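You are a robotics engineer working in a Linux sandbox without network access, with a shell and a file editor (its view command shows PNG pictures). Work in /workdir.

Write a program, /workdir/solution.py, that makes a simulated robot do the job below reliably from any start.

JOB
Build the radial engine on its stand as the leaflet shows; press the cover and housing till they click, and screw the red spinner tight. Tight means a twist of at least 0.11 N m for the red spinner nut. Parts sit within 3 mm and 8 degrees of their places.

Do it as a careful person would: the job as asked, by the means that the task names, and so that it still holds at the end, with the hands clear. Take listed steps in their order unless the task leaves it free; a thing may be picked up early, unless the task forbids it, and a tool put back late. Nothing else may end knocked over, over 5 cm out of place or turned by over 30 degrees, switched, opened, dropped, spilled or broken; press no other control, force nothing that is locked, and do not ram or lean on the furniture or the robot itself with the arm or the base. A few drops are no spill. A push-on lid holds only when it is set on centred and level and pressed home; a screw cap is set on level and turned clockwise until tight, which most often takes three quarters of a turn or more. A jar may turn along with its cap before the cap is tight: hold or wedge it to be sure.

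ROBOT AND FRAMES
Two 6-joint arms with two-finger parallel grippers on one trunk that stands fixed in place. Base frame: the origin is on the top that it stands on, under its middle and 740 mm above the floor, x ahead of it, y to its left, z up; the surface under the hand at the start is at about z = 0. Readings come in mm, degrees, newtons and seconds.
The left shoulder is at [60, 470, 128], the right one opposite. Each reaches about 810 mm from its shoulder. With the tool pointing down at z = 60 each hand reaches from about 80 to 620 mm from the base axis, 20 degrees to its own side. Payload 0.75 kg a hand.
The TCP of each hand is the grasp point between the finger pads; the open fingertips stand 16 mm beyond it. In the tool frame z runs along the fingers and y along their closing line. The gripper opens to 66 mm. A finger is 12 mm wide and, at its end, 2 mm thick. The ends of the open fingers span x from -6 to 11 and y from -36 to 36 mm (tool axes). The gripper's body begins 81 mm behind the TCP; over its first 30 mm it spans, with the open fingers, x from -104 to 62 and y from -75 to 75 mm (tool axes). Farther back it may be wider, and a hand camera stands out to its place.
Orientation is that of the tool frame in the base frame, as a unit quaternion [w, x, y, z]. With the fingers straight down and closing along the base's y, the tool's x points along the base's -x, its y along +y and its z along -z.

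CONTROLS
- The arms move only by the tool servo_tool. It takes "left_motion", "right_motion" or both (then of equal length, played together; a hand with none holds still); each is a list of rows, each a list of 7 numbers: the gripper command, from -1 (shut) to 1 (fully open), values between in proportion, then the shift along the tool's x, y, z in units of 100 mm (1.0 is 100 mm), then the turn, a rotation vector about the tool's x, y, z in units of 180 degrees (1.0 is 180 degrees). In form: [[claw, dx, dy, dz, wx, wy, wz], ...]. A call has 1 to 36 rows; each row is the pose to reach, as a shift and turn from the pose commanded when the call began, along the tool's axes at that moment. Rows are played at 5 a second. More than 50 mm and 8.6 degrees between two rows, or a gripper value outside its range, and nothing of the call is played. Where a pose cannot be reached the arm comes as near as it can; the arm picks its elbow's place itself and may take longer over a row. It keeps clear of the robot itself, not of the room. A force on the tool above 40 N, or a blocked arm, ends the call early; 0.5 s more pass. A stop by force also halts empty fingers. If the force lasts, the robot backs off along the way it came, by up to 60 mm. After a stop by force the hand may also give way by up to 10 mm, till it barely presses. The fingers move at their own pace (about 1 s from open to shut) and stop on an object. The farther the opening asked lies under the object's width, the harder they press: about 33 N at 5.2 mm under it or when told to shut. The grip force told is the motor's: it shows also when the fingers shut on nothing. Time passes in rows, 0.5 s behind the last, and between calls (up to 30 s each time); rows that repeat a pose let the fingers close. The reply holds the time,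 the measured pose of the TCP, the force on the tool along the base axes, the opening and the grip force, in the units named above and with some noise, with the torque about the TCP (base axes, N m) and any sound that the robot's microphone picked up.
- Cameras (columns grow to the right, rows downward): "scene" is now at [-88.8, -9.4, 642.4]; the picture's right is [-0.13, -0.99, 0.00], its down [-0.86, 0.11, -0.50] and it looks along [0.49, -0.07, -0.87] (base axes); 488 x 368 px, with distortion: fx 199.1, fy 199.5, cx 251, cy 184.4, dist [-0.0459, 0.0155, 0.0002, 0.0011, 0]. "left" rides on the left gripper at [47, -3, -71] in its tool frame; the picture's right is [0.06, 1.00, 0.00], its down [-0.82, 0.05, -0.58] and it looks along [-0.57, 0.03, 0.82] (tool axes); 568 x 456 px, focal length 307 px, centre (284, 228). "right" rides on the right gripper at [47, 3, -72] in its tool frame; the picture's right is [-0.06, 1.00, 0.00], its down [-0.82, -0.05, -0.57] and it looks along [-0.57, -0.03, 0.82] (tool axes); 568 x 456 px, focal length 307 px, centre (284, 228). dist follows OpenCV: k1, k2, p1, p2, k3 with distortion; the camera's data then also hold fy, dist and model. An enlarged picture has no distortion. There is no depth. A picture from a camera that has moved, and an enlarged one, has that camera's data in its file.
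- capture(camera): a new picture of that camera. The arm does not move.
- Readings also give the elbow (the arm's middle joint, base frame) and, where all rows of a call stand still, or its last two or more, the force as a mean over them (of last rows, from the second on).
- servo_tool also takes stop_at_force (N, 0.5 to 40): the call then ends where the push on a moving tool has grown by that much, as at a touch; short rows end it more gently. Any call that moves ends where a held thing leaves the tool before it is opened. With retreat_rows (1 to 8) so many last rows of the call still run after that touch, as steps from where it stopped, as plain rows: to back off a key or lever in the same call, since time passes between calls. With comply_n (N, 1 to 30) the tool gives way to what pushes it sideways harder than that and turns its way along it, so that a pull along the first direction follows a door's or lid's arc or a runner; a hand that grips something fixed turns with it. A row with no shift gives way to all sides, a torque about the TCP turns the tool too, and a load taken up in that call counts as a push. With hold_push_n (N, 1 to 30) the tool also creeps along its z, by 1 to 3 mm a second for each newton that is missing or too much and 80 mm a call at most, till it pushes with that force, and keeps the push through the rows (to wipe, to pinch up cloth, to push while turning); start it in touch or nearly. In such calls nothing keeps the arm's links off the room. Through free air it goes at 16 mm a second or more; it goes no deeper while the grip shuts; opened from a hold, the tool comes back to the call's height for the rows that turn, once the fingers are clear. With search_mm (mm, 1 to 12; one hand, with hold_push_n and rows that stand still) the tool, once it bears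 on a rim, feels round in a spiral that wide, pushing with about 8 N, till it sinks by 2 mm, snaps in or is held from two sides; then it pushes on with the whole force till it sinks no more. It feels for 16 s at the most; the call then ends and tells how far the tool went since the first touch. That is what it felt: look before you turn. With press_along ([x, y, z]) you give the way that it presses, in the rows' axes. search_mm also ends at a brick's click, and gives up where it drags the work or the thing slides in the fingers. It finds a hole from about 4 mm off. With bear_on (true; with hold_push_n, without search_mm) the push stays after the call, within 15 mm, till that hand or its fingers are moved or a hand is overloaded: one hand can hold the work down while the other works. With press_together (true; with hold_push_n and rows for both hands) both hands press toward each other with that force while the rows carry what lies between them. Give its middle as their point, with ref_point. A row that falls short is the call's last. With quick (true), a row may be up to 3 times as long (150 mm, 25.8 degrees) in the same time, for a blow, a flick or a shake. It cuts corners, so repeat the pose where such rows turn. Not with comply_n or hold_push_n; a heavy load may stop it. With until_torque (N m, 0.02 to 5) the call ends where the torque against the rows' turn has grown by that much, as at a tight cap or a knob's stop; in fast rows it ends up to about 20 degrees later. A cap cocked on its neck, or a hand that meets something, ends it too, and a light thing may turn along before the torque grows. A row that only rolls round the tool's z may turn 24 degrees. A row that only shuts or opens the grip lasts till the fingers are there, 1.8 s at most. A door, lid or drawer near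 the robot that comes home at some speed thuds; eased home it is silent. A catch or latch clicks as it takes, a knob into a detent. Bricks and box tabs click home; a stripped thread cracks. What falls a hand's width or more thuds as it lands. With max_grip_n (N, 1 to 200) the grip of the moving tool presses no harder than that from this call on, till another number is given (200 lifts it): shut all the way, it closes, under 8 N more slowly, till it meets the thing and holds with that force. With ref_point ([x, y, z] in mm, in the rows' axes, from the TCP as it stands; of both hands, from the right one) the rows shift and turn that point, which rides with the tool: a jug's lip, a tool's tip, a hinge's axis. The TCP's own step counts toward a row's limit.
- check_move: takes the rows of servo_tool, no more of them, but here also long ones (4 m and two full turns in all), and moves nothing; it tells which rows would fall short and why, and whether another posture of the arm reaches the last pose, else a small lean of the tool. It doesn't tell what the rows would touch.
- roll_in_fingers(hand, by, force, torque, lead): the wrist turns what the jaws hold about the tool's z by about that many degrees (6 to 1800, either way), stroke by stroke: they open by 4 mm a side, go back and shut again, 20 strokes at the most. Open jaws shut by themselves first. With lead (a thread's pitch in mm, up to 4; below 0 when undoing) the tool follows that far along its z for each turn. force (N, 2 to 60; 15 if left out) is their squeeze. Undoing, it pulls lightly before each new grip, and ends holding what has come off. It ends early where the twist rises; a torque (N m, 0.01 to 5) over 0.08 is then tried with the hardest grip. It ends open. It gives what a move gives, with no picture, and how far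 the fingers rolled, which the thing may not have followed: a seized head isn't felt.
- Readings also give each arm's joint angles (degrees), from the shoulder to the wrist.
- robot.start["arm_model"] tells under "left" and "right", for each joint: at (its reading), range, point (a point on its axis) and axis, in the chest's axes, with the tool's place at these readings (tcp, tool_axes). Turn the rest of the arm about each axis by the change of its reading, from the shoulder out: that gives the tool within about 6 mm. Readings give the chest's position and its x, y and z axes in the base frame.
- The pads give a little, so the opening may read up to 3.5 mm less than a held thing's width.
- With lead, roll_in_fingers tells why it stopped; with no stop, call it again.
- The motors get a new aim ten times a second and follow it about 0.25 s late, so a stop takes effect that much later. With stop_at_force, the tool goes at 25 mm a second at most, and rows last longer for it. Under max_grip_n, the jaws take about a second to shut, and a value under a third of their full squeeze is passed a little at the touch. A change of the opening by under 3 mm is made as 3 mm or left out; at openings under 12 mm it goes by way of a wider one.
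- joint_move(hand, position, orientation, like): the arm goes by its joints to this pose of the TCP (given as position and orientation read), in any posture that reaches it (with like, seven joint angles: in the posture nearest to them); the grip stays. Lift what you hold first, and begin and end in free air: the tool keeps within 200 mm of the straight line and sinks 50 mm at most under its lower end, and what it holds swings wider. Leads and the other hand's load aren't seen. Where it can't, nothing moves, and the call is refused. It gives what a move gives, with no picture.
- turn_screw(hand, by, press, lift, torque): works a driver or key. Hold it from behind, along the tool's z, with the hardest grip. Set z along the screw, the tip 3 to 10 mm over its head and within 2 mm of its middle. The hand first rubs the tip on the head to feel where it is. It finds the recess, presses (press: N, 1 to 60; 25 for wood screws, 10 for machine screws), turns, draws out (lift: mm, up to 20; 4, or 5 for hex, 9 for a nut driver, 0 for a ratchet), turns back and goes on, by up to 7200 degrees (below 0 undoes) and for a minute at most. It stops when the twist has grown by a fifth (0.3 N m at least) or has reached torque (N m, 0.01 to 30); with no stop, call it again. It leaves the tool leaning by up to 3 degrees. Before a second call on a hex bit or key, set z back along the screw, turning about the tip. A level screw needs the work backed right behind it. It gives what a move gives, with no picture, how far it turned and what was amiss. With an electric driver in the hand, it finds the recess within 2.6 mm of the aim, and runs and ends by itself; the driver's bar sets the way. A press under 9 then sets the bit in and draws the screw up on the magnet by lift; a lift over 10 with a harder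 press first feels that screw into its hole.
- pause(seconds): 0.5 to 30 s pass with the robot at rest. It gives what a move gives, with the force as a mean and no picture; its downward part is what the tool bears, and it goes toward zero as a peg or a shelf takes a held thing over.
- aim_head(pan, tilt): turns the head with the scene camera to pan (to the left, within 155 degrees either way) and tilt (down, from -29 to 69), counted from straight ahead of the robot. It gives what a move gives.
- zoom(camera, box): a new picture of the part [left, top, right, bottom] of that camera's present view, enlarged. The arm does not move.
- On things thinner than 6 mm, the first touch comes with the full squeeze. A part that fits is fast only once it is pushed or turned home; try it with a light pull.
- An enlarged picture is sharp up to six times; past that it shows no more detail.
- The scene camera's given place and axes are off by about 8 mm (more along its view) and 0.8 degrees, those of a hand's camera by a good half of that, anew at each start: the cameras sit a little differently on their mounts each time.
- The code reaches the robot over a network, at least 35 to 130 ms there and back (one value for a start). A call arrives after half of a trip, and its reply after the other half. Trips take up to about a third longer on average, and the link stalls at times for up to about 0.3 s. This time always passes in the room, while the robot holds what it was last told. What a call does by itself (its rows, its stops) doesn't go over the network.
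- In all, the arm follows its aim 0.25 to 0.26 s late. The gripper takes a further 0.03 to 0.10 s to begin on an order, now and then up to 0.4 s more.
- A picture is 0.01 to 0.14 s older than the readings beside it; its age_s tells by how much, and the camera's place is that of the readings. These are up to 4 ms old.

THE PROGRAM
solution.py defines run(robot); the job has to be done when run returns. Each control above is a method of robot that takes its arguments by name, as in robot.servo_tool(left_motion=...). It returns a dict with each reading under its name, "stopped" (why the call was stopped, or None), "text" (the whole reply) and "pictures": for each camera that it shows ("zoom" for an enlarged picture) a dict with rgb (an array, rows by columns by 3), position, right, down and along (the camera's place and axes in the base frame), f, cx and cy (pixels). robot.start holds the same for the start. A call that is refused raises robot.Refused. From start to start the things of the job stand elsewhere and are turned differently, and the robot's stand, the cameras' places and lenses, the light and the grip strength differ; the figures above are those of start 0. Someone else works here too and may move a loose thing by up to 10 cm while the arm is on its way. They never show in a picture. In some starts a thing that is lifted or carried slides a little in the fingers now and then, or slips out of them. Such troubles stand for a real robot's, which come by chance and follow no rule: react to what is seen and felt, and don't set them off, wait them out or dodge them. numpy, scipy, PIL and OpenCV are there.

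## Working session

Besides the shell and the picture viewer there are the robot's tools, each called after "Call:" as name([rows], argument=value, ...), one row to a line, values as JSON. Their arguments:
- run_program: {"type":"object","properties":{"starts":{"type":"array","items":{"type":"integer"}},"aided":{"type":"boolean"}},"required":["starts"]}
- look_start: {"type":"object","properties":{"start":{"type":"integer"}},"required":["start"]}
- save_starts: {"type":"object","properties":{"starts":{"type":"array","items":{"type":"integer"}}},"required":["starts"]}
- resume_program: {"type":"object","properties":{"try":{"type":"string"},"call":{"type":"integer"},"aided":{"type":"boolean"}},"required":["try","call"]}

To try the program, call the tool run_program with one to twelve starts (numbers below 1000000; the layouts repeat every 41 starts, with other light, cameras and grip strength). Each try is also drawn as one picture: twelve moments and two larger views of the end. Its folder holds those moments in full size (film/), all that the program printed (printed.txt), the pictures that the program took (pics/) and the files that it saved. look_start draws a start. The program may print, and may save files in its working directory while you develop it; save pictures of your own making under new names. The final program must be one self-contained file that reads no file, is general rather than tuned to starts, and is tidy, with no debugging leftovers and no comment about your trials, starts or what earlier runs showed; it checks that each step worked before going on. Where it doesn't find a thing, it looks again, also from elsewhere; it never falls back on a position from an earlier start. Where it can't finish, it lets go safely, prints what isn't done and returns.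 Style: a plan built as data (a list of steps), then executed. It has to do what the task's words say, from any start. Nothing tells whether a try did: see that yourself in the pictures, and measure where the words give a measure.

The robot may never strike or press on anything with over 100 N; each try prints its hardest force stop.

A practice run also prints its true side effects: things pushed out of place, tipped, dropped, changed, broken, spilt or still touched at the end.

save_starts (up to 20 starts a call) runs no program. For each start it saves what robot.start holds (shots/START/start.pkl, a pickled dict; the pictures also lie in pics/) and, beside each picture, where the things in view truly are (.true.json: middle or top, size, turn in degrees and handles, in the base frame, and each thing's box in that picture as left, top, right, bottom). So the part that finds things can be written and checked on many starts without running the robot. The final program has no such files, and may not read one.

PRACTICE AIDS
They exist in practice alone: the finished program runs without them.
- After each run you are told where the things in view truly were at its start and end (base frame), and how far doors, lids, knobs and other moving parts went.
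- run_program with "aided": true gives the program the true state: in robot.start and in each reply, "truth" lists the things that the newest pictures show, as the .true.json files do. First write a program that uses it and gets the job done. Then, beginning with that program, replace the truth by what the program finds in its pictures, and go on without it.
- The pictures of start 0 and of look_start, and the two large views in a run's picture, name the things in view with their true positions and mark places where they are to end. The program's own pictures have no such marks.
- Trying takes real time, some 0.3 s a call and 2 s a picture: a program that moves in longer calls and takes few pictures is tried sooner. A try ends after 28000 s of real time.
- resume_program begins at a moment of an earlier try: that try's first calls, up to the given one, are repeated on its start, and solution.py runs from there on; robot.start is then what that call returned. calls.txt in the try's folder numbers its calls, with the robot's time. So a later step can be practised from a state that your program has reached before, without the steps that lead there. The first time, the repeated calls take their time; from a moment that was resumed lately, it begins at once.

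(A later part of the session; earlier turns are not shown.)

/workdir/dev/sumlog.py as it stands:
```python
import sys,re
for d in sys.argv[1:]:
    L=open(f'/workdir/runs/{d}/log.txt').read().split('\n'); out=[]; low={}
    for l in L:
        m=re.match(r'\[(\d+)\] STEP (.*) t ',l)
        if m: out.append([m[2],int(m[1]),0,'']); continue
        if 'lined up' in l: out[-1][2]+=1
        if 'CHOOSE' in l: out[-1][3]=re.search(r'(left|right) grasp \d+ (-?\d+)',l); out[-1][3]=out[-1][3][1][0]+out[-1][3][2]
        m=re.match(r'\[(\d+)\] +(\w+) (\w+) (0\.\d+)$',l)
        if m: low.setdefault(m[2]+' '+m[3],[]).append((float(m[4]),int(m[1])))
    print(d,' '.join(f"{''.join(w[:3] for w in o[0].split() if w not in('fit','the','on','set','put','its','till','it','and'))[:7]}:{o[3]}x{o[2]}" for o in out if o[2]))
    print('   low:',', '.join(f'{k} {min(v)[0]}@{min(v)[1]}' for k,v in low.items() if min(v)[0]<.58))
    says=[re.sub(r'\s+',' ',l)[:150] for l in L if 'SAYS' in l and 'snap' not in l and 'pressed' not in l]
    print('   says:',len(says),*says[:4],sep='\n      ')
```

```bash
cd /workdir && cat src/h_job.py
```

```text
# ---------------------------------------------------------------- the job

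AWKWARD = 16    # a cost above which a part is put down somewhere handier first
TIGHT = .14     # N m that the spinner has to take, with a margin


class Job:
    """What is known of the bench, and the steps of the work."""

    def __init__(self, robot):
        self.robot = robot
        self.arms = [Arm(robot, side) for side in ('left', 'right')]
        self.busy = list(self.arms)
        self.stand = self.scene_mount = self.aimed_at = None
        self.tilts = cycle((56, 52, 60))
        self.loose, self.fitted, self.doubted = [], [], []
        self.remodel()

    def remodel(self):
        """Puts the model of the engine together; parts that can turn or rise only hide things."""
        self.engine = STAND
        for part in self.fitted:
            shape = part.kind.plain.at(part.pose)
            self.engine += shape if part.kind in (CYLINDER, COVER, HOUSING) else shape.blind()
        self.engine_points = self.engine.points()

    def on_engine(self, kind):
        return [part for part in self.fitted if part.kind is kind]

    def free_seats(self, kind):
        return [seat for seat in kind.seats if all(apart(seat, part.pose) > 5 for part in self.on_engine(kind))]

    def missing(self, kind):
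        return len(kind.seats) - sum(part.kind is kind for part in self.loose + self.fitted)

    def latched(self):
        return sum(arm.heard['snap'] + arm.heard['click'] - arm.heard['pop'] for arm in self.arms)

    # ------------------------------------------------------------ getting about

    def travel(self, arm, T):
        """Goes to a pose, high enough on the way for the hand and its load to clear everything."""
        self.park(but=arm)
        self.busy = [arm]
        goal, miss = arm.joints_for(T)
        if miss > 14:
            raise Trouble(f'the {arm.side} arm does not reach there')
        postures = np.linspace(arm.q, goal, 16)
        path = arm.tips(postures)
        reach, drop = (arm.load.kind.radius, arm.load.kind.hold[2] + 3) if arm.load else (0, 0)
        need = np.full(len(path), 95.)
        if self.stand is not None:
            points = apply(self.stand, self.engine_points)
            distance = np.linalg.norm(points[:, :2] - path[:, None, :2, 3], axis=2)
            above = np.select([distance < 55 + reach, distance < 160], [28, -20], -999)
            need = np.maximum(need, (points[:, 2] + above).max(1))
        need = np.max([need, np.r_[need[1:], 0], np.r_[0, need[:-1]]], 0) + drop
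        path[:, 2, 3] = np.maximum(path[:, 2, 3], need)
        if not arm.follow([*arm.joints_for(path, postures)[0], postures[-1]]):
            raise Trouble(f'the {arm.side} arm stopped on its way')

    def park(self, but=None):
        for arm in [arm for arm in self.busy if arm is not but]:
            self.busy = [arm]
            arm.relax()
            self.travel(arm, shift(260, 600 * arm.sign, 260) @ turn('z', 180 + 30 * arm.sign) @ DOWN)
            self.busy = []

    def home_in(self, arm, T, tolerance=1.5):
        """Repeats the stroke to a pose, and corrects it, until it ends close enough."""
        for count in range(1, 6):
            arm.trim += arm.stroke(arm.joints_for(T, arm.q)[0]) * max(1 / count, .5)
            arm.trim = np.clip(arm.trim, SAG - 2, SAG + 2)
            if apart(arm.tips(), T) < tolerance:
                break

    # ------------------------------------------------------------ looking

    def collect(self, picture, cover):
        """Adds the loose parts in a picture to those that are known."""
        cover += (self.engine + LEAFLET).at(inv(picture.camera) @ self.stand)
        for kind in KINDS:
            if self.missing(kind) > 0:
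                known = sum((part.seen_from(picture.camera) for part in self.loose), cover)
                self.loose += find_parts(picture, kind, known)[:self.missing(kind)]

    def survey(self):
        """Looks over the bench with the scene camera. The stand, level on the board, shows how that camera sits."""
        self.park()
        picture = panorama(self.robot, next(self.tilts))
        if self.stand is None:
            seen = find_stand(picture)
            self.stand = levelled(picture.camera @ seen, 0)
            self.scene_mount = inv(picture.camera) @ self.stand @ inv(seen)
        picture.camera = picture.camera @ self.scene_mount
        rough = picture.sweep(self.engine, inv(picture.camera) @ levelled(self.stand, 0), range(-21, 22, 3), 110, blur=5)[1]
        share, seen = match([picture], self.engine, rough, (2, 2, 5, 1, 1, 2), (20, 20, 20, 2, 2, 9))
        if share > FAIR:
            self.stand = levelled(picture.camera @ seen, 0)
        self.loose = []
        self.collect(picture, sum((part.seen_from(picture.camera) for part in self.doubted[-1:]), NOTHING))

    def hunt(self):
        """Looks with the hand cameras for parts that are still missing."""
        spots = [(x, side * y, 0) for x, y in ((120, 60), (-90, 110), (100, 330), (-140, 330)) for side in (1, -1)]
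        for spot in [part.middle() for part in self.doubted[-1:]] + list(apply(self.stand, spots)):
            if all(self.missing(kind) <= 0 for kind in KINDS):
                break
            arm = self.arms[int(spot[1] < self.stand[1, 3])]
            self.travel(arm, arm.viewpoint(spot, 250))
            picture = arm.look()[0]
            picture.camera = arm.camera()
            self.collect(picture, arm.own_fingers())
        self.doubted = []

    def calibrate(self, side):
        """Finds out how the hand's camera sits, and how the readings are off, from several views of the stand."""
        arm = next(arm for arm in self.arms if arm.side == side)
        self.travel(arm, shift(270, 250 * arm.sign, 170) @ turn('z', 180 - 45 * arm.sign) @ DOWN)
        pictures, shape, given = arm.look((apply(arm.tips(), [0, 0, -5]), 32)), fingers(arm.width), inv(arm.mount)
        seen = pictures[0].search(shape, given, (6, 4, 6, .4, .4, .4), blurs=(13, 13, 9, 9, 5, 5, 3, 3))[1]
        arm.rough_mount = arm.mount = inv(refine(pictures, shape, seen, (6, 6, 6, .4, .4, .4), prior=given)[1])
        arm.sightings = []
        for distance, way, slant in ((230, 0, 10), (220, -80, 0), (200, -140, 0), (200, 0, 30), (190, 40, 10), (220, 100, 0)):
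            self.travel(arm, arm.viewpoint(apply(self.stand, [0, 0, 55]), distance, way * arm.sign, slant))
            pictures, cover = arm.look(), arm.own_fingers()
            seen = pictures[0].slide(STAND, inv(arm.camera()) @ self.stand, 70, cover, 5)[1]
            share, seen = match(pictures, STAND, seen, (3, 3, 6, 3, 3, 4), (20, 20, 20, 9, 9, 9), cover)
            if share > FAIR:
                arm.calibrate(seen, self.stand)
        if len(arm.sightings) < 4:
            raise Trouble(f'the {side} hand does not see the stand')

    def sight(self, arm, pictures, kind, T, spread, cover=NOTHING):
        """Where a part is that is thought to be near T, or None."""
        cover = cover + arm.own_fingers() + self.engine.at(inv(arm.camera()) @ self.stand)
        share, seen = match(pictures, kind.shape, inv(arm.camera()) @ T, spread, (9, 9, 9, 5, 5, 9), cover)
        return arm.camera() @ seen if share > FAIR else None

    def locate(self, arm, part):
        """Takes a close look at a loose part."""
        kind = part.kind
        angles = {1: (-7, 0, 7, 173, 180, 187), 2: (-6, -3, 0, 3, 6), 4: range(0, 90, 6)}.get(kind.ways, (-8, 0, 8))
        for way in (None, 50):
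            if way is not None:
                self.travel(arm, arm.viewpoint(part.middle(), 160, way))
            pictures, given = arm.look((part.middle(), min(kind.radius, 50) + 20)), inv(arm.camera()) @ part.pose
            rough = arm.camera() @ pictures[0].sweep(kind.shape, given, angles, 42, arm.own_fingers())[1]
            found = self.sight(arm, pictures, kind, rough, (2, 2, 3, *kind.rock, 7))
            if found is not None:
                part.pose = found
                return
        self.doubted.append(part)
        raise Trouble(f'the {kind.name} is not where it was')

    def see_load(self, arm, pictures):
        """Brings the pose of the part in the fingers up to date."""
        kind = arm.load.kind
        if not arm.holding():
            raise Trouble(f'the {kind.name} is not in the fingers')
        found = self.sight(arm, pictures, kind, arm.carried(), (2, 1.5, 2, 3, 5, 4))
        if found is None:
            raise Trouble(f'the {kind.name} is not held properly')
        arm.load.pose = inv(arm.tips()) @ found

    def see_engine(self, arm, pictures, *others):
        """Brings the pose of the stand up to date, as this arm sees it; other parts may be in the way."""
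        cover = arm.own_fingers() + sum((part.seen_from(arm.camera()) for part in others), NOTHING)
        given, spread, give = inv(arm.camera()) @ levelled(self.stand, 0), (2, 2, 2, .7, .7, 1), (5, 5, 3, .5, .5, 3)
        share, seen = match(pictures, self.engine, given, spread, give, cover, tries=3)
        if share < FAIR:
            given = inv(arm.camera()) @ levelled(arm.camera() @ pictures[0].sweep(
                self.engine, given, range(-12, 13, 3), 70, cover, 5)[1], 0)
            share, seen = max((share, seen), match(pictures, self.engine, given, spread, give, cover), key=first)
        if share < FAIR - .1:
            raise Trouble('the stand cannot be made out')
        self.stand = arm.camera() @ seen

    def see_both(self, arm, seat):
        """Looks at the part in the fingers and at the engine under it."""
        kind = arm.load.kind
        pictures = arm.look((apply(arm.carried(), np.add(kind.key, [0, 0, 4])), 28 if kind.radius < 35 else 60))
        self.see_load(arm, pictures)
        self.see_engine(arm, pictures, Part(kind, arm.carried()))

    def see_seat(self, arm, kind, seat):
        """The pose of a part that is in its place or near it, in the stand's frame, or None."""
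        pictures = arm.look((apply(self.stand @ seat, kind.middle), min(kind.radius, 50) + 15))
        self.see_engine(arm, pictures, Part(kind, self.stand @ seat))
        found = self.sight(arm, pictures, kind, self.stand @ seat, (1, 1, 2, 2, 2, 3))
        return None if found is None else inv(self.stand) @ found

    def see_propeller(self, arm):
        """By how much the propeller on the engine is turned out of its place."""
        pictures, part = arm.look(), self.on_engine(PROPELLER)[0]
        self.fitted.remove(part)
        self.remodel()
        try:
            self.see_engine(arm, pictures, Part(PROPELLER, self.stand @ part.pose))
            rough = pictures[0].sweep(PROPELLER.shape, inv(arm.camera()) @ self.stand @ part.pose,
                                      range(0, 180, 2), 3, arm.own_fingers())[1]
            found = self.sight(arm, pictures, PROPELLER, arm.camera() @ rough, (1, 1, 1, 1, 1, 2))
            if found is None:
                raise Trouble('the propeller cannot be made out')
            part.pose = up(part.pose[2, 3]) @ turn('z', heading(inv(self.stand) @ found))
        finally:
            self.fitted.append(part)
            self.remodel()
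        return (heading(inv(PROPELLER.seats[0]) @ part.pose) + 90) % 180 - 90

    # ------------------------------------------------------------ choosing

    def obstacles(self, but=None):
        return np.concatenate([apply(self.stand, self.engine_points), apply(self.stand, BACKDROP)]
                              + [part.points() for part in self.loose if part is not but])

    def pick_costs(self, arm, kind, wanted, obstacles):
        """How awkward it is to take a part, or to put it down, with the fingertips at these poses."""
        at = off_the_board(wanted, kind.width + 12)
        return (arm.strain(at) + arm.strain(up(50) @ at) + np.linalg.norm((at - wanted)[:, :3, 3], axis=1) ** 2 / 4
                + shortfall(clearance(at, obstacles, kind.width, kind.width + 10), 5) + (lean(at @ DOWN) / 25) ** 2)

    def seat_costs(self, arm, kind, at, points=None):
        """How awkward it is to fit a part with the fingertips at these poses."""
        points = self.engine_points if points is None else points
        room = clearance(at, apply(self.stand, points), kind.width, kind.width + 3)
        outside = np.linalg.norm((at @ arm.mount - self.stand)[:, :2, 3], axis=1)
        return (arm.strain(at) + arm.strain(up(kind.depth + 18) @ at) / 2 + shortfall(room, 2.5)
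                + (lean(at @ DOWN) / max(*kind.tilts, 1.3)) ** 2 + np.minimum(outside / 80, 1.3) ** 4)

    def costs(self, kind, parts, seats):
        """The costs of picking (by part, arm and grasp) and of fitting (by place, arm and grasp)."""
        picks = [[self.pick_costs(arm, kind, part.grasps(), self.obstacles(but=part)) for arm in self.arms] for part in parts]
        places = [[self.seat_costs(arm, kind, self.stand @ seat @ kind.grasps).reshape(kind.ways, -1).min(0)
                   for arm in self.arms] for seat in seats]
        return np.array(picks), np.tile(places, kind.ways)

    def choose(self, kind, parts, seats, kept=None):
        """The part to take next, its place, and the arm and grasp for it."""
        picks, places = self.costs(kind, parts, seats)
        costs = picks[:, None] + np.minimum(places, AWKWARD + np.minimum(places, 50) / 25)
        if kept:
            costs[..., kept[0], kept[1]] -= 2
        best = costs.min((2, 3))
        i, j = min(zip(*linear_sum_assignment(np.minimum(best, 30))), key=lambda pair: best[pair])
        way = np.unravel_index(costs[i, j].argmin(), costs[i, j].shape)
        if picks[i][way] > 100:
            raise Trouble(f'no hand gets at the {kind.name}')
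        return parts[i], seats[j], way

    def parking_place(self, arm):
        """A free place on the board where this arm can put its load down, and from where it is easy to fit."""
        kind, obstacles, found = arm.load.kind, self.obstacles(), []
        spins = np.array([turn('z', a) for a in range(0, 360, 20)])
        for x, y in [(x, y) for y in (90, -90, 140, -140, 190, -190, 0, 240, -240, 300, -300) for x in (-130, -70, -10, 50)]:
            poses = levelled(self.stand, BOARD) @ shift(x, y, 0) @ spins
            costs = self.pick_costs(arm, kind, poses @ inv(arm.load.pose), obstacles)
            for k in np.argsort(costs)[:2 if kind.ways < 4 else 1]:
                gap = cKDTree(obstacles[:, :2]).query(apply(poses[k], kind.points)[:, :2])[0].min()
                if gap > 12 and costs[k] < 50:
                    picks, places = self.costs(kind, [Part(kind, poses[k])], self.free_seats(kind))
                    found.append((costs[k] + 2 * (picks + places).min() + 100 / gap, poses[k]))
            if found and min(found, key=first)[0] < AWKWARD:
                break
        if not found:
            raise Trouble(f'there is no place to put the {kind.name} down')
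        return min(found, key=first)[1]

    # ------------------------------------------------------------ handling

    def pick(self, kind):
        """Takes a loose part and lifts it; gives the arm, and the place that it is meant for."""
        parts = [part for part in self.loose if part.kind is kind]
        if not parts:
            raise Trouble(f'no loose {kind.name} is in sight')
        part, seat, way = self.choose(kind, parts, self.free_seats(kind))
        for _ in range(3):
            arm, grasp, kept = self.arms[way[0]], part.grasps()[way[1]], way
            room = clearance(grasp, self.obstacles(but=part), kind.width, kind.width)
            arm.opening = kind.width + np.clip(2 * room - 8, 8, 18)
            self.travel(arm, up(50) @ grasp)
            self.locate(arm, part)
            way = self.choose(kind, [part], [seat], kept)[2]
            if way == kept and np.abs(untwist(inv(grasp) @ part.grasps()[way[1]])).max() < 9:
                break
        at = off_the_board(part.grasps()[kept[1]], arm.opening)
        self.home_in(arm, up(max(kind.height - kind.hold[2], 12) + 4) @ at)
        arm.step(at)
        if apart(arm.tips(), at) > 5:
            raise Trouble(f'the fingers do not get round the {kind.name}')
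        arm.load = Part(kind, inv(arm.tips()) @ part.pose)
        self.loose.remove(part)
        arm.grip(0)
        arm.rise(12)
        arm.step(up(55) @ at)
        self.see_load(arm, arm.look((apply(arm.carried(), kind.middle), min(kind.radius, 50) + 8)))
        return arm, seat

    def let_go(self, arm):
        """Opens the fingers a little and draws them up out of the way."""
        arm.relax()
        arm.grip(max(arm.opening, arm.width + 10))
        arm.load = None
        for _ in range(2):
            arm.rise(22)

    def put_down(self, arm):
        place, kind = self.parking_place(arm), arm.load.kind
        at = place @ inv(arm.load.pose)
        self.travel(arm, up(35) @ at)
        self.home_in(arm, up(8) @ at, 2)
        arm.sink(arm.carried()[2, 3] - BOARD + 1.5)
        self.loose.append(Part(kind, levelled(arm.carried(), BOARD)))
        self.let_go(arm)

    def line_up(self, arm, mouth):
        """Stops the load just above the mouth of its place, so that sinking brings it onto the mouth."""
        kind, goal, aside = arm.load.kind, mouth @ inv(arm.load.pose), np.zeros(3)
        for count in range(12):
            missing = arm.stroke(arm.swung(arm.joints_for(shift(*aside) @ goal, arm.q)[0], goal[2, 3] + 4))
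            landing = arm.tips(arm.swung(arm.q, goal[2, 3])) @ arm.load.pose
            off = (apply(landing, kind.key) - apply(mouth, kind.key)) * [1, 1, 0]
            if np.linalg.norm(off) < kind.slack * (1 + count / 10):
                break
            if count:
                aside -= .5 * off
            else:
                arm.trim += .7 * missing

    def off_seat(self, arm, seat):
        """How far the load is from its place, sideways and upward."""
        key = arm.load.kind.key
        x, y, z = apply(inv(self.stand @ seat) @ arm.carried(), key) - key
        return np.hypot(x, y), z

    def slides_home(self, arm, seat):
        """Follows the load down into its place, if it has slipped in; tells whether it got there."""
        kind = arm.load.kind
        if self.off_seat(arm, seat)[1] > kind.depth - min(2.2, .35 * kind.depth):
            return False
        for beyond, left in ((1.5, 0), (3.5, .4), (6, .6)):
            arm.step(up(kind.proud - beyond) @ self.stand @ seat @ inv(arm.load.pose))
            self.see_both(arm, seat)
            aside, above = self.off_seat(arm, seat)
            if aside > 2.2 or above < kind.proud + max(1.6, left * (kind.depth - kind.proud)):
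                return aside <= 2.2
        return False

    def takes_thread(self, arm, seat):
        """Turns the spinner on the stud; tells whether that drew it down."""
        before = arm.tips()[2, 3]
        arm.roll(arm.room_to_roll(), 10, until_torque=.2)
        drawn = before - arm.tips()[2, 3]
        self.see_both(arm, seat)
        aside, above = self.off_seat(arm, seat)
        return aside < 1.5 and (drawn > .6 or above < 5.2)

    def insert(self, arm, seat):
        """Lowers the load onto the mouth of its place, again and again, until it goes in."""
        kind = arm.load.kind
        goes_in = self.takes_thread if kind is SPINNER else self.slides_home
        for attempt in range(10):
            if kind is SPINNER:
                seats = self.stand @ seat @ kind.turns
                wound = arm.spin * arm.joints_for(seats @ inv(arm.load.pose))[0][:, 5]
                seat = seat @ kind.turns[np.abs(wound + 145).argmin()]
            if attempt == 0 or kind is SPINNER:
                self.travel(arm, self.stand @ seat @ up(kind.depth + 25) @ inv(arm.load.pose))
                self.home_in(arm, self.stand @ seat @ up(kind.depth + 10) @ inv(arm.load.pose))
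            self.see_both(arm, seat)
            if self.seat_costs(arm, kind, (self.stand @ seat @ inv(arm.load.pose))[None])[0] > 2.6 * AWKWARD:
                raise Trouble(f'the {kind.name} has turned in the fingers')
            aside = turn('z', 137 * attempt)[:2, 0] * .35 * np.sqrt(max(attempt - 2, 0))
            self.line_up(arm, self.stand @ seat @ shift(*aside, kind.depth))
            arm.sink(self.off_seat(arm, seat)[1] - kind.depth + 4)
            if goes_in(arm, seat):
                return seat
            arm.rise(kind.depth + 6 - self.off_seat(arm, seat)[1])
        raise Trouble(f'the {kind.name} does not find its way in')

    # ------------------------------------------------------------ the steps

    def fit(self, kind, count):
        """Sees to it that so many parts of a kind are in their places."""
        for patience in (1, 1.3, 1.7, 2.2):
            if len(self.on_engine(kind)) >= count:
                return
            arm, seat = self.pick(kind)
            seats = np.array([other @ spin for other in self.free_seats(kind) for spin in kind.turns])
            costs = self.seat_costs(arm, kind, self.stand @ seats @ inv(arm.load.pose))
            costs -= 4 * (np.linalg.norm((seats - seat)[:, :3, 3], axis=1) < 1)
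            if costs.min() > patience * AWKWARD:
                self.put_down(arm)
                continue
            self.aimed_at = Part(kind, seats[costs.argmin()])
            seat = self.insert(arm, self.aimed_at.pose)
            self.let_go(arm)
            if not self.check(arm, kind, seat):
                raise Trouble(f'the {kind.name} has not stayed in its place')
        if len(self.on_engine(kind)) < count:
            raise Trouble(f'the {kind.name} is not in its place')

    def check(self, arm, kind, seat):
        """Tells whether a part is in its place or near it, and notes it as fitted or as loose."""
        self.aimed_at = None
        for way in (None, 0, 70):
            if way is not None:
                self.travel(arm, arm.viewpoint(apply(self.stand @ seat, kind.middle), 170, way, 10))
            found = self.see_seat(arm, kind, seat)
            if found is not None:
                off = inv(seat) @ found
                proud = kind.depth if kind is SPINNER else kind.proud
                if np.hypot(*off[:2, 3]) < 2.5 and off[2, 3] < proud + 2.8 and lean(off) < 7:
                    self.fitted.append(Part(kind, seat))
                    self.remodel()
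                    return True
        if found is not None:
            self.loose.append(Part(kind, self.stand @ found))
        return found is not None

    def reach_round(self, part, grasps, opening):
        """Brings open fingers down round a part of the engine, in the handiest of these ways; gives the arm."""
        others = sum((p.kind.plain.at(p.pose) for p in self.fitted if p is not part), STAND).points()
        costs = np.array([self.seat_costs(arm, part.kind, self.stand @ part.pose @ grasps, others) for arm in self.arms])
        a, g = np.unravel_index((costs - [[arm in self.busy] for arm in self.arms]).argmin(), costs.shape)
        arm, top = self.arms[a], self.engine_points[:, 2].max()
        arm.opening = opening
        self.travel(arm, levelled(self.stand, top + 30 - (part.pose @ grasps[g])[2, 3]) @ part.pose @ grasps[g])
        self.see_engine(arm, arm.look())
        self.home_in(arm, up(12) @ self.stand @ part.pose @ grasps[g])
        arm.step(self.stand @ part.pose @ grasps[g])
        return arm

    def press(self, kind):
        """Presses on a part with both fingertips, a little harder each time, until every catch so far has clicked."""
        catches = sum(part.kind.proud > 0 for part in self.fitted)
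        if self.latched() < catches:
            arm = self.reach_round(self.on_engine(kind)[0], kind.grasps, kind.width + 12)
            for force in (10, 16, 22, 27, 30, 30):
                arm.push(force)
                if self.latched() >= catches:
                    break
            self.let_go(arm)
        if self.latched() < catches:
            raise Trouble(f'the {kind.name} has not clicked')

    def regrip(self, arm, height):
        """Winds the open hand back and takes the spinner anew; gives the friction in the wrist."""
        seat, frictions = self.on_engine(SPINNER)[0].pose, []
        arm.grip(SPINNER.width + 20)
        for part in (3, 2, 1):
            arm.roll(arm.room_to_roll(-1) / part, 22)
            frictions.append(abs(arm.torque))
        at = self.stand @ seat @ up(height) @ SPINNER.grasps[0]
        at = at @ inv(TIPS) @ turn('z', heading(inv(at) @ arm.tips())) @ TIPS
        if apart(arm.tips(), at) > 1.6:
            self.home_in(arm, at)
        arm.grip(0)
        if not arm.holding(SPINNER):
            raise Trouble('the fingers have missed the spinner')
        return frictions

    def spinner_height(self, arm, guess):
        """How far the spinner still is above its place."""
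        part = self.on_engine(SPINNER)[0]
        self.fitted.remove(part)
        self.remodel()
        try:
            found = self.see_seat(arm, SPINNER, part.pose @ up(guess))
        finally:
            self.fitted.append(part)
            self.remodel()
        if found is None:
            raise Trouble('the spinner cannot be made out')
        return found[2, 3] - part.pose[2, 3]

    def screw(self):
        """Runs the spinner down, then turns it on under a push, which keeps the housing from turning along."""
        arm = self.reach_round(self.on_engine(SPINNER)[0], up(4) @ SPINNER.grasps, SPINNER.width + 20)
        height, frictions = self.spinner_height(arm, 4), []
        for _ in range(8):
            if height < .45:
                break
            frictions += self.regrip(arm, height)
            arm.roll(min(arm.room_to_roll(), height * 290), 12, until_torque=.13)
            arm.grip(SPINNER.width + 20)
            height = self.spinner_height(arm, max(height - 1.1, 0))
        for force in (10, 13, 16):
            frictions += self.regrip(arm, 1)
            arm.push(force)
            start, twists = arm.tips()[2, 3], []
            while arm.room_to_roll() > 25 and arm.tips()[2, 3] > start - 3:
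                free = arm.roll(25, 3.2, hold_push_n=force, until_torque=.3)
                twists.append(abs(arm.torque) - np.median(frictions) if free else .3)
                if not free or len(twists) > 2 and np.mean(twists[-3:]) > TIGHT and min(twists[-3:]) > .08:
                    print(f'The spinner took {np.mean(twists[-3:]):.2f} N m.')
                    return self.let_go(arm)
            arm.relax()
        raise Trouble('the spinner does not get tight')

    def square_propeller(self):
        """Turns the propeller back into its place, if it has turned along with the spinner."""
        seat = PROPELLER.seats[0]
        blades = np.array([turn('z', side) @ shift(72, 0, -3) @ turn('z', way) @ turn('y', tilt) @ DOWN
                           for side in (0, 180) for way in (0, 180) for tilt in (-15, 0, 15)])
        for count in range(5):
            arm = (self.busy or self.arms)[0]
            self.travel(arm, arm.viewpoint(apply(self.stand, seat[:3, 3]), 210, 0, 5))
            angle = self.see_propeller(arm)
            if abs(angle) < 4:
                return
            if count < 4:
                step = np.clip(angle, -45, 45)
                arm = self.reach_round(self.on_engine(PROPELLER)[0], blades, 46)
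                start = inv(self.stand) @ arm.tips()
                arc = self.stand @ np.array([turn('z', a) @ start for a in np.linspace(0, -step, 6)[1:]])
                arm.follow(arm.joints_for(arc, np.tile(arm.q, (5, 1)))[0], pace=10)
                arm.grip(26)
                self.let_go(arm)
        raise Trouble('the propeller does not stay in its place')

    def recover(self):
        """Frees the hands after a step has gone wrong, and looks afresh."""
        for arm in list(self.busy):
            arm.relax()
            if arm.load and arm.holding():
                arm.rise(30)
                self.put_down(arm)
            else:
                self.let_go(arm)
        self.survey()
        if self.aimed_at and self.missing(self.aimed_at.kind) > 0:
            self.check(self.arms[0], self.aimed_at.kind, self.aimed_at.pose)
        if all(arm.sightings for arm in self.arms):
            self.hunt()
```

```bash
cd /workdir && cat src/e_arm.py src/f_parts.py src/y_plan.py
```

```text
# ---------------------------------------------------------------- the arms

TIPS = shift(3.5, 0, 16)
DOWN = turn('x', 180)
JOINTS = [0, 1, 3, 4, 5, 6]
SAG = np.array([0, -.7, -.2, 0, 0, 0])
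SHOULDER = np.eye(6)[1]
RUN_UP = np.array([.9, -2.4, -1.4, .9, 1.3, 1])


def reading(reply, side):
    w, x, y, z = reply[side + '_orientation']
    return pose(Rotation.from_quat([x, y, z, w]).as_matrix(), reply[side + '_position'])


def enlarge(robot, camera, whole, point, radius):
    """An enlarged picture round a point that is given in the camera's frame."""
    half = whole.size / whole.size[1] * np.clip(radius * whole.f / point[2], whole.size[1] / 12, whole.size[1] / 2.2)
    centre = np.clip(whole.project(point), half + .1, whole.size - half - .1)
    return Picture(robot.zoom(camera=camera, box=np.r_[centre - half, centre + half].tolist())['pictures']['zoom'])


class Arm:
    """One arm. Its poses are those of the fingertips; q holds the joint angles as the motors read them."""

    def __init__(self, robot, side):
        self.robot, self.side, self.sign = robot, side, 1 if side == 'left' else -1
        model, chest = robot.start['arm_model'][side], np.array(robot.start['chest position'])
        self.zero = np.array(model['at'])[JOINTS]
        self.low, self.high = np.array(model['range'])[JOINTS].T
        self.points = np.array(model['point'])[JOINTS] + chest
        self.axes = unit(np.array(model['axis'])[JOINTS])
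        self.hinges = np.zeros((6, 4, 4))
        self.hinges[:, :3, :3] = np.cross(np.eye(3), self.axes[:, None])
        self.hinges[:, :3, 3] = np.cross(self.points, self.axes)
        self.tool = pose(squared_up(model['tool_axes']), model['tcp'] + chest)
        self.bias, self.base, self.sightings = np.zeros(6), np.zeros(3), []
        self.spin = np.sign(self.axes[5] @ self.tool[:3, 2])
        self.heard, self.load = Counter(), None
        self.read(robot.start)
        self.mount = inv(reading(robot.start, side) @ TIPS) @ Picture(robot.start['pictures'][side]).camera
        self.rough_mount = self.mount
        self.opening, self.trim = 66., SAG.copy()
        self.aim = self.forward(self.q + SAG)

    def forward(self, q, jacobian=False):
        angles = np.radians(q - self.zero)[..., None, None]
        turns = np.eye(4) + np.sin(angles) * self.hinges + (1 - np.cos(angles)) * (self.hinges @ self.hinges)
        links = [np.eye(4)]
        for k in range(6):
            links.append(links[-1] @ turns[..., k, :, :])
        T = links[-1] @ self.tool
        if not jacobian:
            return T
        links = np.stack(links[1:], -3)[..., :3, :]
        axes = (links[..., :3] @ self.axes[..., None])[..., 0]
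        points = (links[..., :3] @ self.points[..., None])[..., 0] + links[..., 3]
        return T, np.concatenate([np.cross(axes, T[..., None, :3, 3] - points), axes], -1)

    def inverse(self, T, q, low=-np.inf, high=np.inf, lever=200):
        """Joint angles near q for poses of the tool, and by how much they miss them; turns count on a lever."""
        for _ in range(20):
            now, J = self.forward(q, True)
            J[..., 3:] *= lever
            turning = np.cross(now[..., :3, :3], T[..., :3, :3], axis=-2).sum(-1) / 2
            miss = np.concatenate([(T - now)[..., :3, 3], lever * turning], -1)
            for _ in range(2):
                step = np.degrees(np.linalg.solve(J @ J.swapaxes(-1, -2) + 20 * np.eye(6), J @ miss[..., None]))[..., 0]
                J = J * ~((q <= low) & (step < 0) | (q >= high) & (step > 0))[..., None]
            last, q = q, np.clip(q + step * 25 / np.maximum(np.abs(step).max(-1, keepdims=True), 25), low, high)
            if np.abs(q - last).max() < .002:
                break
        return q, np.linalg.norm(miss, axis=-1)

    def tips(self, q=None):
        return shift(*self.base) @ self.forward((self.q if q is None else q) + self.bias) @ TIPS

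    def camera(self):
        return self.tips() @ self.mount

    def joints_for(self, T, near=None):
        """The usual postures for poses (or those near a given one), and how far the tool has to lean to get there."""
        T = shift(*-self.base) @ T @ inv(TIPS)
        if near is None:
            x, y = np.moveaxis(T[..., :2, 3] - 200 * T[..., :2, 2] - self.points[0, :2], -1, 0)
            near = np.zeros(x.shape + (6,)) + [0, 10, 80, 0, 90, 0]
            near[..., 0] = np.degrees(np.arctan2(y, x)) * self.axes[0, 2]
            near[..., 5] = heading(inv(self.forward(near)) @ T) * self.spin
            near = near - self.bias
        low = np.maximum(self.low + 3, [-180, -180, 20, -180, 12, -180])
        limits = low + self.bias, self.high - 3 + self.bias
        q = self.inverse(T, near + self.bias, *limits)[0]
        q, miss = self.inverse(T, q, *limits, lever=30)
        return q - self.bias, 2 * miss

    def strain(self, T):
        """How awkward poses are for this arm: about 0 for easy ones, 50 or more for those out of reach."""
        q, miss = self.joints_for(T)
        room = np.minimum(q - self.low, self.high - q).min(-1)
        lacks = [(50 - q[..., 2]) / 12, (40 - q[..., 4]) / 12, (np.abs(q[..., 3]) - 25) / 25, (16 - room) / 4]
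        return (np.maximum(lacks, 0) ** 2).sum(0) + (miss / 1.2) ** 2

    def viewpoint(self, point, distance, way=0, slant=0):
        """A pose from which the camera sees a point, slanted as far as the arm needs to reach it."""
        x, y = point[:2] - self.points[0, :2]
        sight = apply(self.mount, unit(np.array([0, -.25, 1])) * distance)
        poses = np.array([shift(*point) @ turn('z', np.degrees(np.arctan2(y, x))) @ turn('y', -slant - more)
                          @ turn('z', 180 + way) @ DOWN @ shift(*-sight) for more in range(0, 40, 4)])
        return poses[np.argmin(self.strain(poses) + .3 * np.arange(len(poses)))]

    def read(self, reply):
        self.q = self.inverse(reading(reply, self.side), np.array(reply[self.side + '_joint angles'])[JOINTS])[0]
        self.width = reply[self.side + '_grip_width']
        self.torque = reply[self.side + '_moment'][2]
        self.reply = reply
        self.heard.update(re.findall(r'\w+', ' '.join(re.findall('heard:(.*)', reply.get('text') or ''))))

    def send(self, aims, **options):
        """Plays commanded poses of the tool; tells whether all of them were played."""
        for k in range(0, len(aims), 36):
            rows = np.array([np.r_[self.opening / 33 - 1, untwist(inv(self.aim) @ aim) / np.repeat([100, 180], 3)]
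                             for aim in aims[k:k + 36]])
            self.read(self.robot.servo_tool(**{self.side + '_motion': rows.tolist()}, **options))
            self.aim = aims[k:k + 36][-1]
            if self.reply['stopped'] or 'out of reach' in self.reply['text']:
                self.aim = self.forward(self.q)
                return False
        return True

    def wish(self):
        """The posture that the arm was last told to take."""
        return self.inverse(self.aim, self.q)[0] - self.trim

    def follow(self, postures, pace=36.):
        """Goes through postures at an even pace."""
        path = np.array([self.wish(), *postures]) + self.trim
        path = np.concatenate([np.linspace(a, b, 8, endpoint=False) for a, b in pairs(path)] + [path[-1:]])
        steps = np.array([untwist(inv(a) @ b) for a, b in pairs(self.forward(path))])
        rows = np.maximum(np.linalg.norm(steps[:, :3], axis=1) / pace, np.linalg.norm(steps[:, 3:], axis=1) / 7.5)
        rows = np.r_[0, np.cumsum(rows + 1e-6)]
        at = np.linspace(0, rows[-1], int(rows[-1]) + 2)[1:]
        return self.send(self.forward(np.transpose([np.interp(at, rows, joint) for joint in path.T])))

    def glide(self, q):
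        """A smooth move to a posture nearby; gives what is still missing."""
        self.aim = self.forward(q + self.trim)
        x, y, z, w = Rotation.from_matrix(self.aim[:3, :3]).as_quat()
        self.read(self.robot.joint_move(hand=self.side, position=self.aim[:3, 3].tolist(), orientation=[w, x, y, z],
                                        like=np.insert(q, 2, 0).tolist()))
        return q - self.q

    def step(self, T):
        return self.glide(self.joints_for(T, self.q)[0])

    def stroke(self, q):
        """Comes down on a posture so that every joint runs through its friction, always the same way."""
        self.glide(q + RUN_UP)
        return self.glide(q)

    def swung(self, q, z):
        """The posture in which the shoulder alone has brought the fingertips to a height."""
        for _ in range(2):
            here, below = self.tips(np.array([q, q + SHOULDER]))[:, 2, 3]
            q = q + SHOULDER * (z - here) / (below - here)
        return q

    def sink(self, depth):
        """Goes on down by the shoulder alone, so that the other joints stay put in their friction."""
        self.glide(self.swung(self.wish(), self.tips(self.wish())[2, 3] - depth))

    def rise(self, height):
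        """Goes up by the shoulder alone, by at least about this height."""
        self.glide(self.swung(self.wish(), self.tips()[2, 3] + height) - 2 * SHOULDER)

    def relax(self):
        self.glide(self.q)

    def roll(self, angle, pace, **options):
        """Turns the wrist clockwise, as seen from above; tells whether it got all the way."""
        angles = np.linspace(0, angle, int(abs(angle) / pace) + 2)[1:]
        return self.send([self.aim @ turn('z', a) for a in angles], **options)

    def room_to_roll(self, way=1):
        return way * (160 - way * self.spin * self.q[5])

    def push(self, force):
        self.send([self.aim] * 9, hold_push_n=force, press_along=(-self.tips()[2, :3]).tolist())

    def grip(self, opening, **options):
        self.opening = min(opening, 66)
        return self.send([self.aim] * 3, **options)

    def look(self, *spots):
        """A whole picture, and an enlarged one for each spot (a point and a radius round it)."""
        pictures = [Picture(self.robot.capture(camera=self.side)['pictures'][self.side])]
        for point, radius in spots:
            pictures.append(enlarge(self.robot, self.side, pictures[0], apply(inv(self.camera()), point), radius))
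        return pictures

    def own_fingers(self):
        return fingers(self.width).at(inv(self.mount))

    def holding(self, kind=None):
        return abs(self.width + 1.5 - (kind or self.load.kind).width) < 3.5

    def carried(self):
        """The pose of the part in the fingers."""
        return self.tips() @ self.load.pose

    def calibrate(self, seen, stand):
        """Takes one more sighting of the stand and works out by how much the readings are off."""
        self.sightings.append((self.q, seen))

        def misfit(x):
            self.bias, self.base, self.mount = x[:6], x[6:9], twist(x[9:]) @ self.rough_mount
            misses = [untwist(inv(stand) @ self.tips(q) @ self.mount @ T) for q, T in self.sightings]
            return np.r_[(misses / np.repeat([.4, .12], 3)).ravel(),
                         x / [2, 1.5, 1.5, 3, 3, 3, 10, 10, 3, .3, .2, .4, .4, .4, .4]]
        start = np.r_[self.bias, self.base, untwist(self.mount @ inv(self.rough_mount))]
        misfit(start + least_squares(lambda change: misfit(start + change), np.zeros(15), loss='soft_l1').x)


# ---------------------------------------------------------------- the parts and the ways to hold them

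BOARD = 5.
STAND = stand_model()
COPPER = (-.8, .47, .43)
BACKDROP = np.array([(170 + .65 * z, y, z) for z in range(20, 280, 20) for y in range(-270, 280, 20)])
LEAFLET = box(190, 360, -230, 300, 0, 1).blind()


@dataclass(eq=False)
class Kind:
    name: str
    tint: tuple     # its brightness, redness and yellowness against the board's (logarithms)
    shape: Shape
    plain: Shape    # the same without its fine detail
    seats: list     # its places, in the stand's frame
    ways: int       # in how many headings it fits a place
    depth: float    # how far it slides down into its place
    slack: float    # how far off its place it still finds its way in
    hold: tuple     # where the fingertips go
    width: float
    headings: range
    tilts: tuple = (-26, -18, -10, 0, 10, 18, 26)
    key: tuple = (0, 0, 0)    # the point of it that has to find the way in
    proud: float = 0    # how far it stands proud until it is pressed home

    def __post_init__(self):
        self.points = self.shape.points()
        self.height, self.radius = self.points[:, 2].max(), np.hypot(*self.points[:, :2].T).max()
        self.middle = np.array([0, 0, self.height / 2])
        self.rock = np.degrees(2 / np.abs(self.points[:, 1::-1]).max(0))
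        self.turns = np.array([turn('z', 360 / self.ways * k) for k in range(self.ways)])
        self.grasps = np.array([turn('z', way) @ shift(*self.hold) @ turn('y', tilt) @ DOWN
                                for way in self.headings for tilt in self.tilts])


def circle(n, radius, z):
    return [turn('z', 360 / n * k) @ shift(radius, 0, z) for k in range(n)]


CYLINDER = Kind('cylinder', (-1.4, -.02, -.09), cylinder_model(), cylinder_model(False), circle(7, 62, 45), 1, 21.6, .35,
                (3, 0, 5), 21.8, range(0, 360, 180), key=(-26, 0, 0))
COVER = Kind('cover', (-.72, -.05, -.1), cover_model(), cover_model(), [up(67.4)], 4, 6.6, .7,
             (0, 0, 14.5), 22.3, range(45, 360, 90), proud=1.2)
GEAR = Kind('gear', (-.8, .25, 1.05), gear_model(), lathe([(9.2, 0), (9.2, 12.6)], 16), circle(4, 21.5, 79), 24, 9.2, .7,
            (0, 0, 5.5), 18.9, range(0, 360, 15))
HOUSING = Kind('housing', (-.85, -.3, -.35), housing_model(), housing_model(), [up(79.2)], 12, 3.8, .7,
               (0, 0, 33), 25.9, range(0, 360, 30), proud=1.2)
PROPELLER = Kind('propeller', (-.65, .35, .35), propeller_model(), propeller_model(), [up(120.7) @ turn('z', 90)], 2, 21, .7,
                 (0, 0, 4), 26, range(0, 360, 180))
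SPINNER = Kind('spinner', (-1.3, .97, .07), spinner_model(), spinner_model(), [up(134.7)], 12, 7, .5,
               (TIPS[0, 3], 0, 3), 28, range(0, 360, 30), tilts=(0,))
KINDS = [CYLINDER, COVER, GEAR, HOUSING, PROPELLER, SPINNER]


@dataclass(eq=False)
class Part:
    kind: Kind
    pose: np.ndarray

    def points(self):
        return apply(self.pose, self.kind.points)

    def seen_from(self, camera):
        return self.kind.shape.at(inv(camera) @ self.pose)

    def middle(self):
        return apply(self.pose, self.kind.middle)

    def grasps(self):
        return self.pose @ turn('z', -heading(self.pose) * (self.kind.ways > 4)) @ self.kind.grasps


def clearance(T, points, width, opening):
    """For poses of the fingertips: about how far the nearest of the points keeps from the gripper."""
    T = np.asarray(T, np.float32)
    offset = points - T[..., :3, 3].reshape(-1, 3).mean(0)
    near = (np.hypot(*offset[:, :2].T) < np.where(offset[:, 2] > 15, 200, 65)) & (offset[:, 2] > -14)
    points = np.r_[points[near], [[0, 0, -999]]].astype(np.float32)
    x, y, z = np.moveaxis((points - T[..., None, :3, 3]) @ T[..., :3, :3], -1, 0)
    y = np.abs(y)
    solids = [(x - 5 + .2 * z, .36 * z - 5 - x, y - opening / 2 - 1.5 + .46 * z, width / 2 - y, z),
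              (x - 20, -28 - x, y - opening / 2 - 45, width / 2 - y, z + 42),
              (x - 68, -x, y - 30, z + 70),
              (x - 60, -108 - x, y - 76, z + 95)]
    return np.min([np.max(sides, 0).min(-1) for sides in solids], 0)


def shortfall(room, wanted):
    return (np.clip(wanted - room, 0, 14) / 1.5) ** 2


def off_the_board(T, opening):
    """Draws poses of the fingertips back until both fingers keep above the board."""
    lowest = T[..., 2, 3] - 5 * np.abs(T[..., 2, 0]) - (opening / 2 + 1.5) * np.abs(T[..., 2, 1])
    T = T.copy()
    T[..., :3, 3] += T[..., :3, 2] * (np.maximum(BOARD + 1.5 - lowest, 0) / T[..., 2, 2])[..., None]
    return T


# ---------------------------------------------------------------- the plan

PLAN = [
    ('find the stand and the parts', Job.survey),
    ('calibrate the right arm', Job.calibrate, 'right'),
    ('calibrate the left arm', Job.calibrate, 'left'),
    ('look for hidden parts', Job.hunt),
    *[(f'fit cylinder {n}', Job.fit, CYLINDER, n) for n in range(1, 8)],
    ('set the cover on', Job.fit, COVER, 1),
    ('press the cover till it clicks', Job.press, COVER),
    *[(f'fit gear {n}', Job.fit, GEAR, n) for n in range(1, 5)],
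    ('set the housing on', Job.fit, HOUSING, 1),
    ('press the housing till it clicks', Job.press, HOUSING),
    ('put the propeller on', Job.fit, PROPELLER, 1),
    ('start the spinner on its thread', Job.fit, SPINNER, 1),
    ('screw the spinner tight', Job.screw),
    ('make sure that both catches still hold', Job.press, HOUSING),
    ('set the propeller straight', Job.square_propeller),
    ('take the hands away', Job.park),
]


def succeeds(job, action, *arguments):
    try:
        action(job, *arguments)
    except (Trouble, job.robot.Refused) as trouble:
        print(f'Trouble: {trouble}.')
        return False
    return True


def run(robot):
    job = Job(robot)
    for k, (_, *step) in enumerate(PLAN):
        for _ in range(6):
            if succeeds(job, *step):
                break
            succeeds(job, Job.recover)
        else:
            print('Not done:', '; '.join(name for name, *_ in PLAN[k:]))
            return
    print('The engine is built.')
```

```bash
cd /workdir && ls runs | tail -30; python3 dev/sumlog.py $(cd runs; ls -d 036_*)
```

```text
033_start47
033_start48
033_start49
033_start50
033_start51
033_start52
033_start53
034_start13
034_start14
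034_start15
034_start16
034_start17
034_start18
034_start19
035_start18
035_start41
035_start44
035_start49
036_start18
036_start83
036_start86
036_start87
036_start88
036_start89
036_start91
036_start92
036_start93
036_start94
036_start95
036_start96
036_start18 cyl1:l0x1 cyl2:l0x3 cyl2:l0x1 cyl3:l0x1 cyl4:l0x1 cyl5:l18x1 cyl6:l-18x1 cyl7:l18x2 cov:r10x1 gea1:r-10x1 gea2:r-10x1 gea3:r-18x2 gea4:r-18x1 hou:r-18x1 pro:r-18x1 staspit:l0x1
   low: locate cylinder 0.26@184, see_engine stand 0.43@475
   says:
      1
      [839] servo_tool SAYS ['stopped in row 5 (left hand): the torque grew by the amount asked; the commanded pose is now the measured one']
036_start83 cyl1:l0x1 cyl2:l0x1 cyl3:l0x2 cyl4:l18x1 cyl5:l18x2 cyl6:l-18x1 cyl7:l-10x1 cov:r10x1 gea1:r-10x1 gea2:r-10x1 gea3:r-18x5 gea4:r18x10 gea4:l10x1 hou:r-10x10 pro:r-18x1 staspit:l0x1
   low: see_load cylinder 0.51@204, see_engine stand 0.46@612, see_load spinner 0.54@779
   says:
      0
036_start86 cyl1:l0x1 cyl2:l0x1 cyl3:l0x1 cyl4:l18x6 cyl5:l10x1 cyl6:l-18x1 cyl7:l18x2 cov:r10x1 gea1:r-10x1 gea2:r-10x1 gea3:r18x1 gea4:r18x1 hou:r-10x2 pro:r-18x1 staspit:l0x1
   low: see_load cylinder 0.53@206, locate gear 0.25@471, see_load spinner 0.52@674
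   says:
      0
036_start87 cyl1:l0x1 cyl2:l0x2 cyl3:l0x1 cyl4:l0x1 cyl5:l18x3 cyl6:l18x1 cyl7:l18x1 cov:r10x2 gea1:r-10x1 gea2:r-10x1 gea3:l10x9 gea4:r18x1 hou:r-10x7 pro:r-18x1 staspit:l0x1
   low: see_engine stand 0.48@259
   says:
      1
      [819] servo_tool SAYS ['stopped in row 7 (left hand): the torque grew by the amount asked; the commanded pose is now the measured one']
036_start88 cyl1:l0x2 cyl2:l0x1 cyl3:l0x3 cyl4:l0x1 cyl5:l18x2 cyl6:l18x1 cyl7:l18x3 cov:r10x1 gea1:r-10x1 gea2:r-18x4 gea3:r-26x1 gea4:l18x3 hou:r-10x4 pro:r-18x1 staspit:l0x1
   low: see_engine stand 0.54@306, see_load cover 0.54@346
   says:
      2
      [681] servo_tool SAYS ['heard: pop']
      [778] servo_tool SAYS ['stopped in row 3 (left hand): the torque grew by the amount asked; the commanded pose is now the measured one']
036_start89 cyl1:l0x1 cyl2:l0x1 cyl3:l0x1 cyl4:l0x2 cyl5:r0x1 cyl6:l18x1 cyl7:r-10x1 cov:r10x1 gea1:r-10x1 gea2:r-10x1 gea3:r-18x1 gea4:r18x1 hou:r-10x1 pro:r-18x1 staspit:l0x1
   low: see_load cylinder 0.49@207, see_engine stand 0.51@477, see_load spinner 0.51@745
   says:
      0
036_start91 cyl1:l0x1 cyl2:l0x1 cyl3:l0x1 cyl4:l-10x1 cyl5:l18x4 cyl6:l18x5 cyl7:l18x1 cov:r10x1 gea1:r-10x1 gea2:r-10x1 gea3:r18x1 gea4:r-18x2 hou:r-10x3 pro:r-18x1 staspit:l0x1
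   low: see_engine stand 0.54@590, see_load gear 0.57@423
   says:
      2
      [767] servo_tool SAYS ['stopped in row 25 (left hand): the torque grew by the amount asked; the commanded pose is now the measured one']
      [792] servo_tool SAYS ['stopped in row 6 (left hand): the torque grew by the amount asked; the commanded pose is now the measured one']
036_start92 cyl1:l0x1 cyl2:l0x1 cyl3:l0x1 cyl4:l-10x1 cyl5:l18x1 cyl6:l18x2 cyl7:l18x1 cov:r10x1 gea1:r-10x2 gea2:r-10x1 gea3:r18x9 gea4:r-26x1 hou:r-10x4 pro:r-18x1 staspit:l0x1
   low: see_engine stand 0.46@469
   says:
      0
036_start93 cyl1:l0x1 cyl2:l0x1 cyl3:l0x1 cyl4:l0x1 cyl5:l10x1 cyl6:l18x1 cyl7:l-18x2 cov:r10x1 gea1:r-10x1 gea2:r-10x1 gea3:r-18x1 gea4:r18x1 hou:r-10x10 pro:l-10x1 staspit:l0x1
   low: see_engine stand 0.47@721
   says:
      2
      [729] servo_tool SAYS ['stopped in row 27 (left hand): the torque grew by the amount asked; the commanded pose is now the measured one']
      [752] servo_tool SAYS ['stopped in row 8 (left hand): the torque grew by the amount asked; the commanded pose is now the measured one']
036_start94 cyl1:l0x1 cyl2:l0x1 cyl3:l0x1 cyl4:l0x2 cyl5:l10x1 cyl6:l18x8 cyl7:l18x4 cov:r10x1 gea1:r-10x1 gea2:r-10x1 gea3:r-18x2 gea4:r18x5 hou:r-10x4 pro:r-18x2 staspit:l0x1
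   low: see_engine stand 0.52@200
   says:
      1
      [720] servo_tool SAYS ['heard: pop']
036_start95 cyl1:l0x1 cyl2:l0x1 cyl3:l0x1 cyl4:r0x1 cyl5:l0x1 cyl6:l18x4 cyl7:l18x2 cov:r10x1 gea1:r-10x1 gea2:r-10x1 gea3:r-18x2 gea4:r26x2 hou:r-10x5 pro:r-18x1 staspit:l0x1
   low: locate cylinder 0.15@49, see_load cylinder 0.57@262
   says:
      2
      [758] servo_tool SAYS ['stopped in row 26 (left hand): the torque grew by the amount asked; the commanded pose is now the measured one']
      [772] servo_tool SAYS ['stopped in row 7 (left hand): the torque grew by the amount asked; the commanded pose is now the measured one']
036_start96 cyl1:l0x1 cyl2:l0x1 cyl3:l0x1 cyl4:l18x1 cyl5:l-18x1 cyl6:l-18x1 cyl7:l-26x1 cov:r10x1 gea1:r-10x1 gea2:r-10x1 gea3:r18x4 gea4:r18x10 gea4:l10x1 hou:r-10x1 pro:r-18x1 staspit:l0x1
   low: see_engine stand 0.46@425
   says:
      1
      [778] servo_tool SAYS ['stopped in row 26 (left hand): the torque grew by the amount asked; the commanded pose is now the measured one']
```

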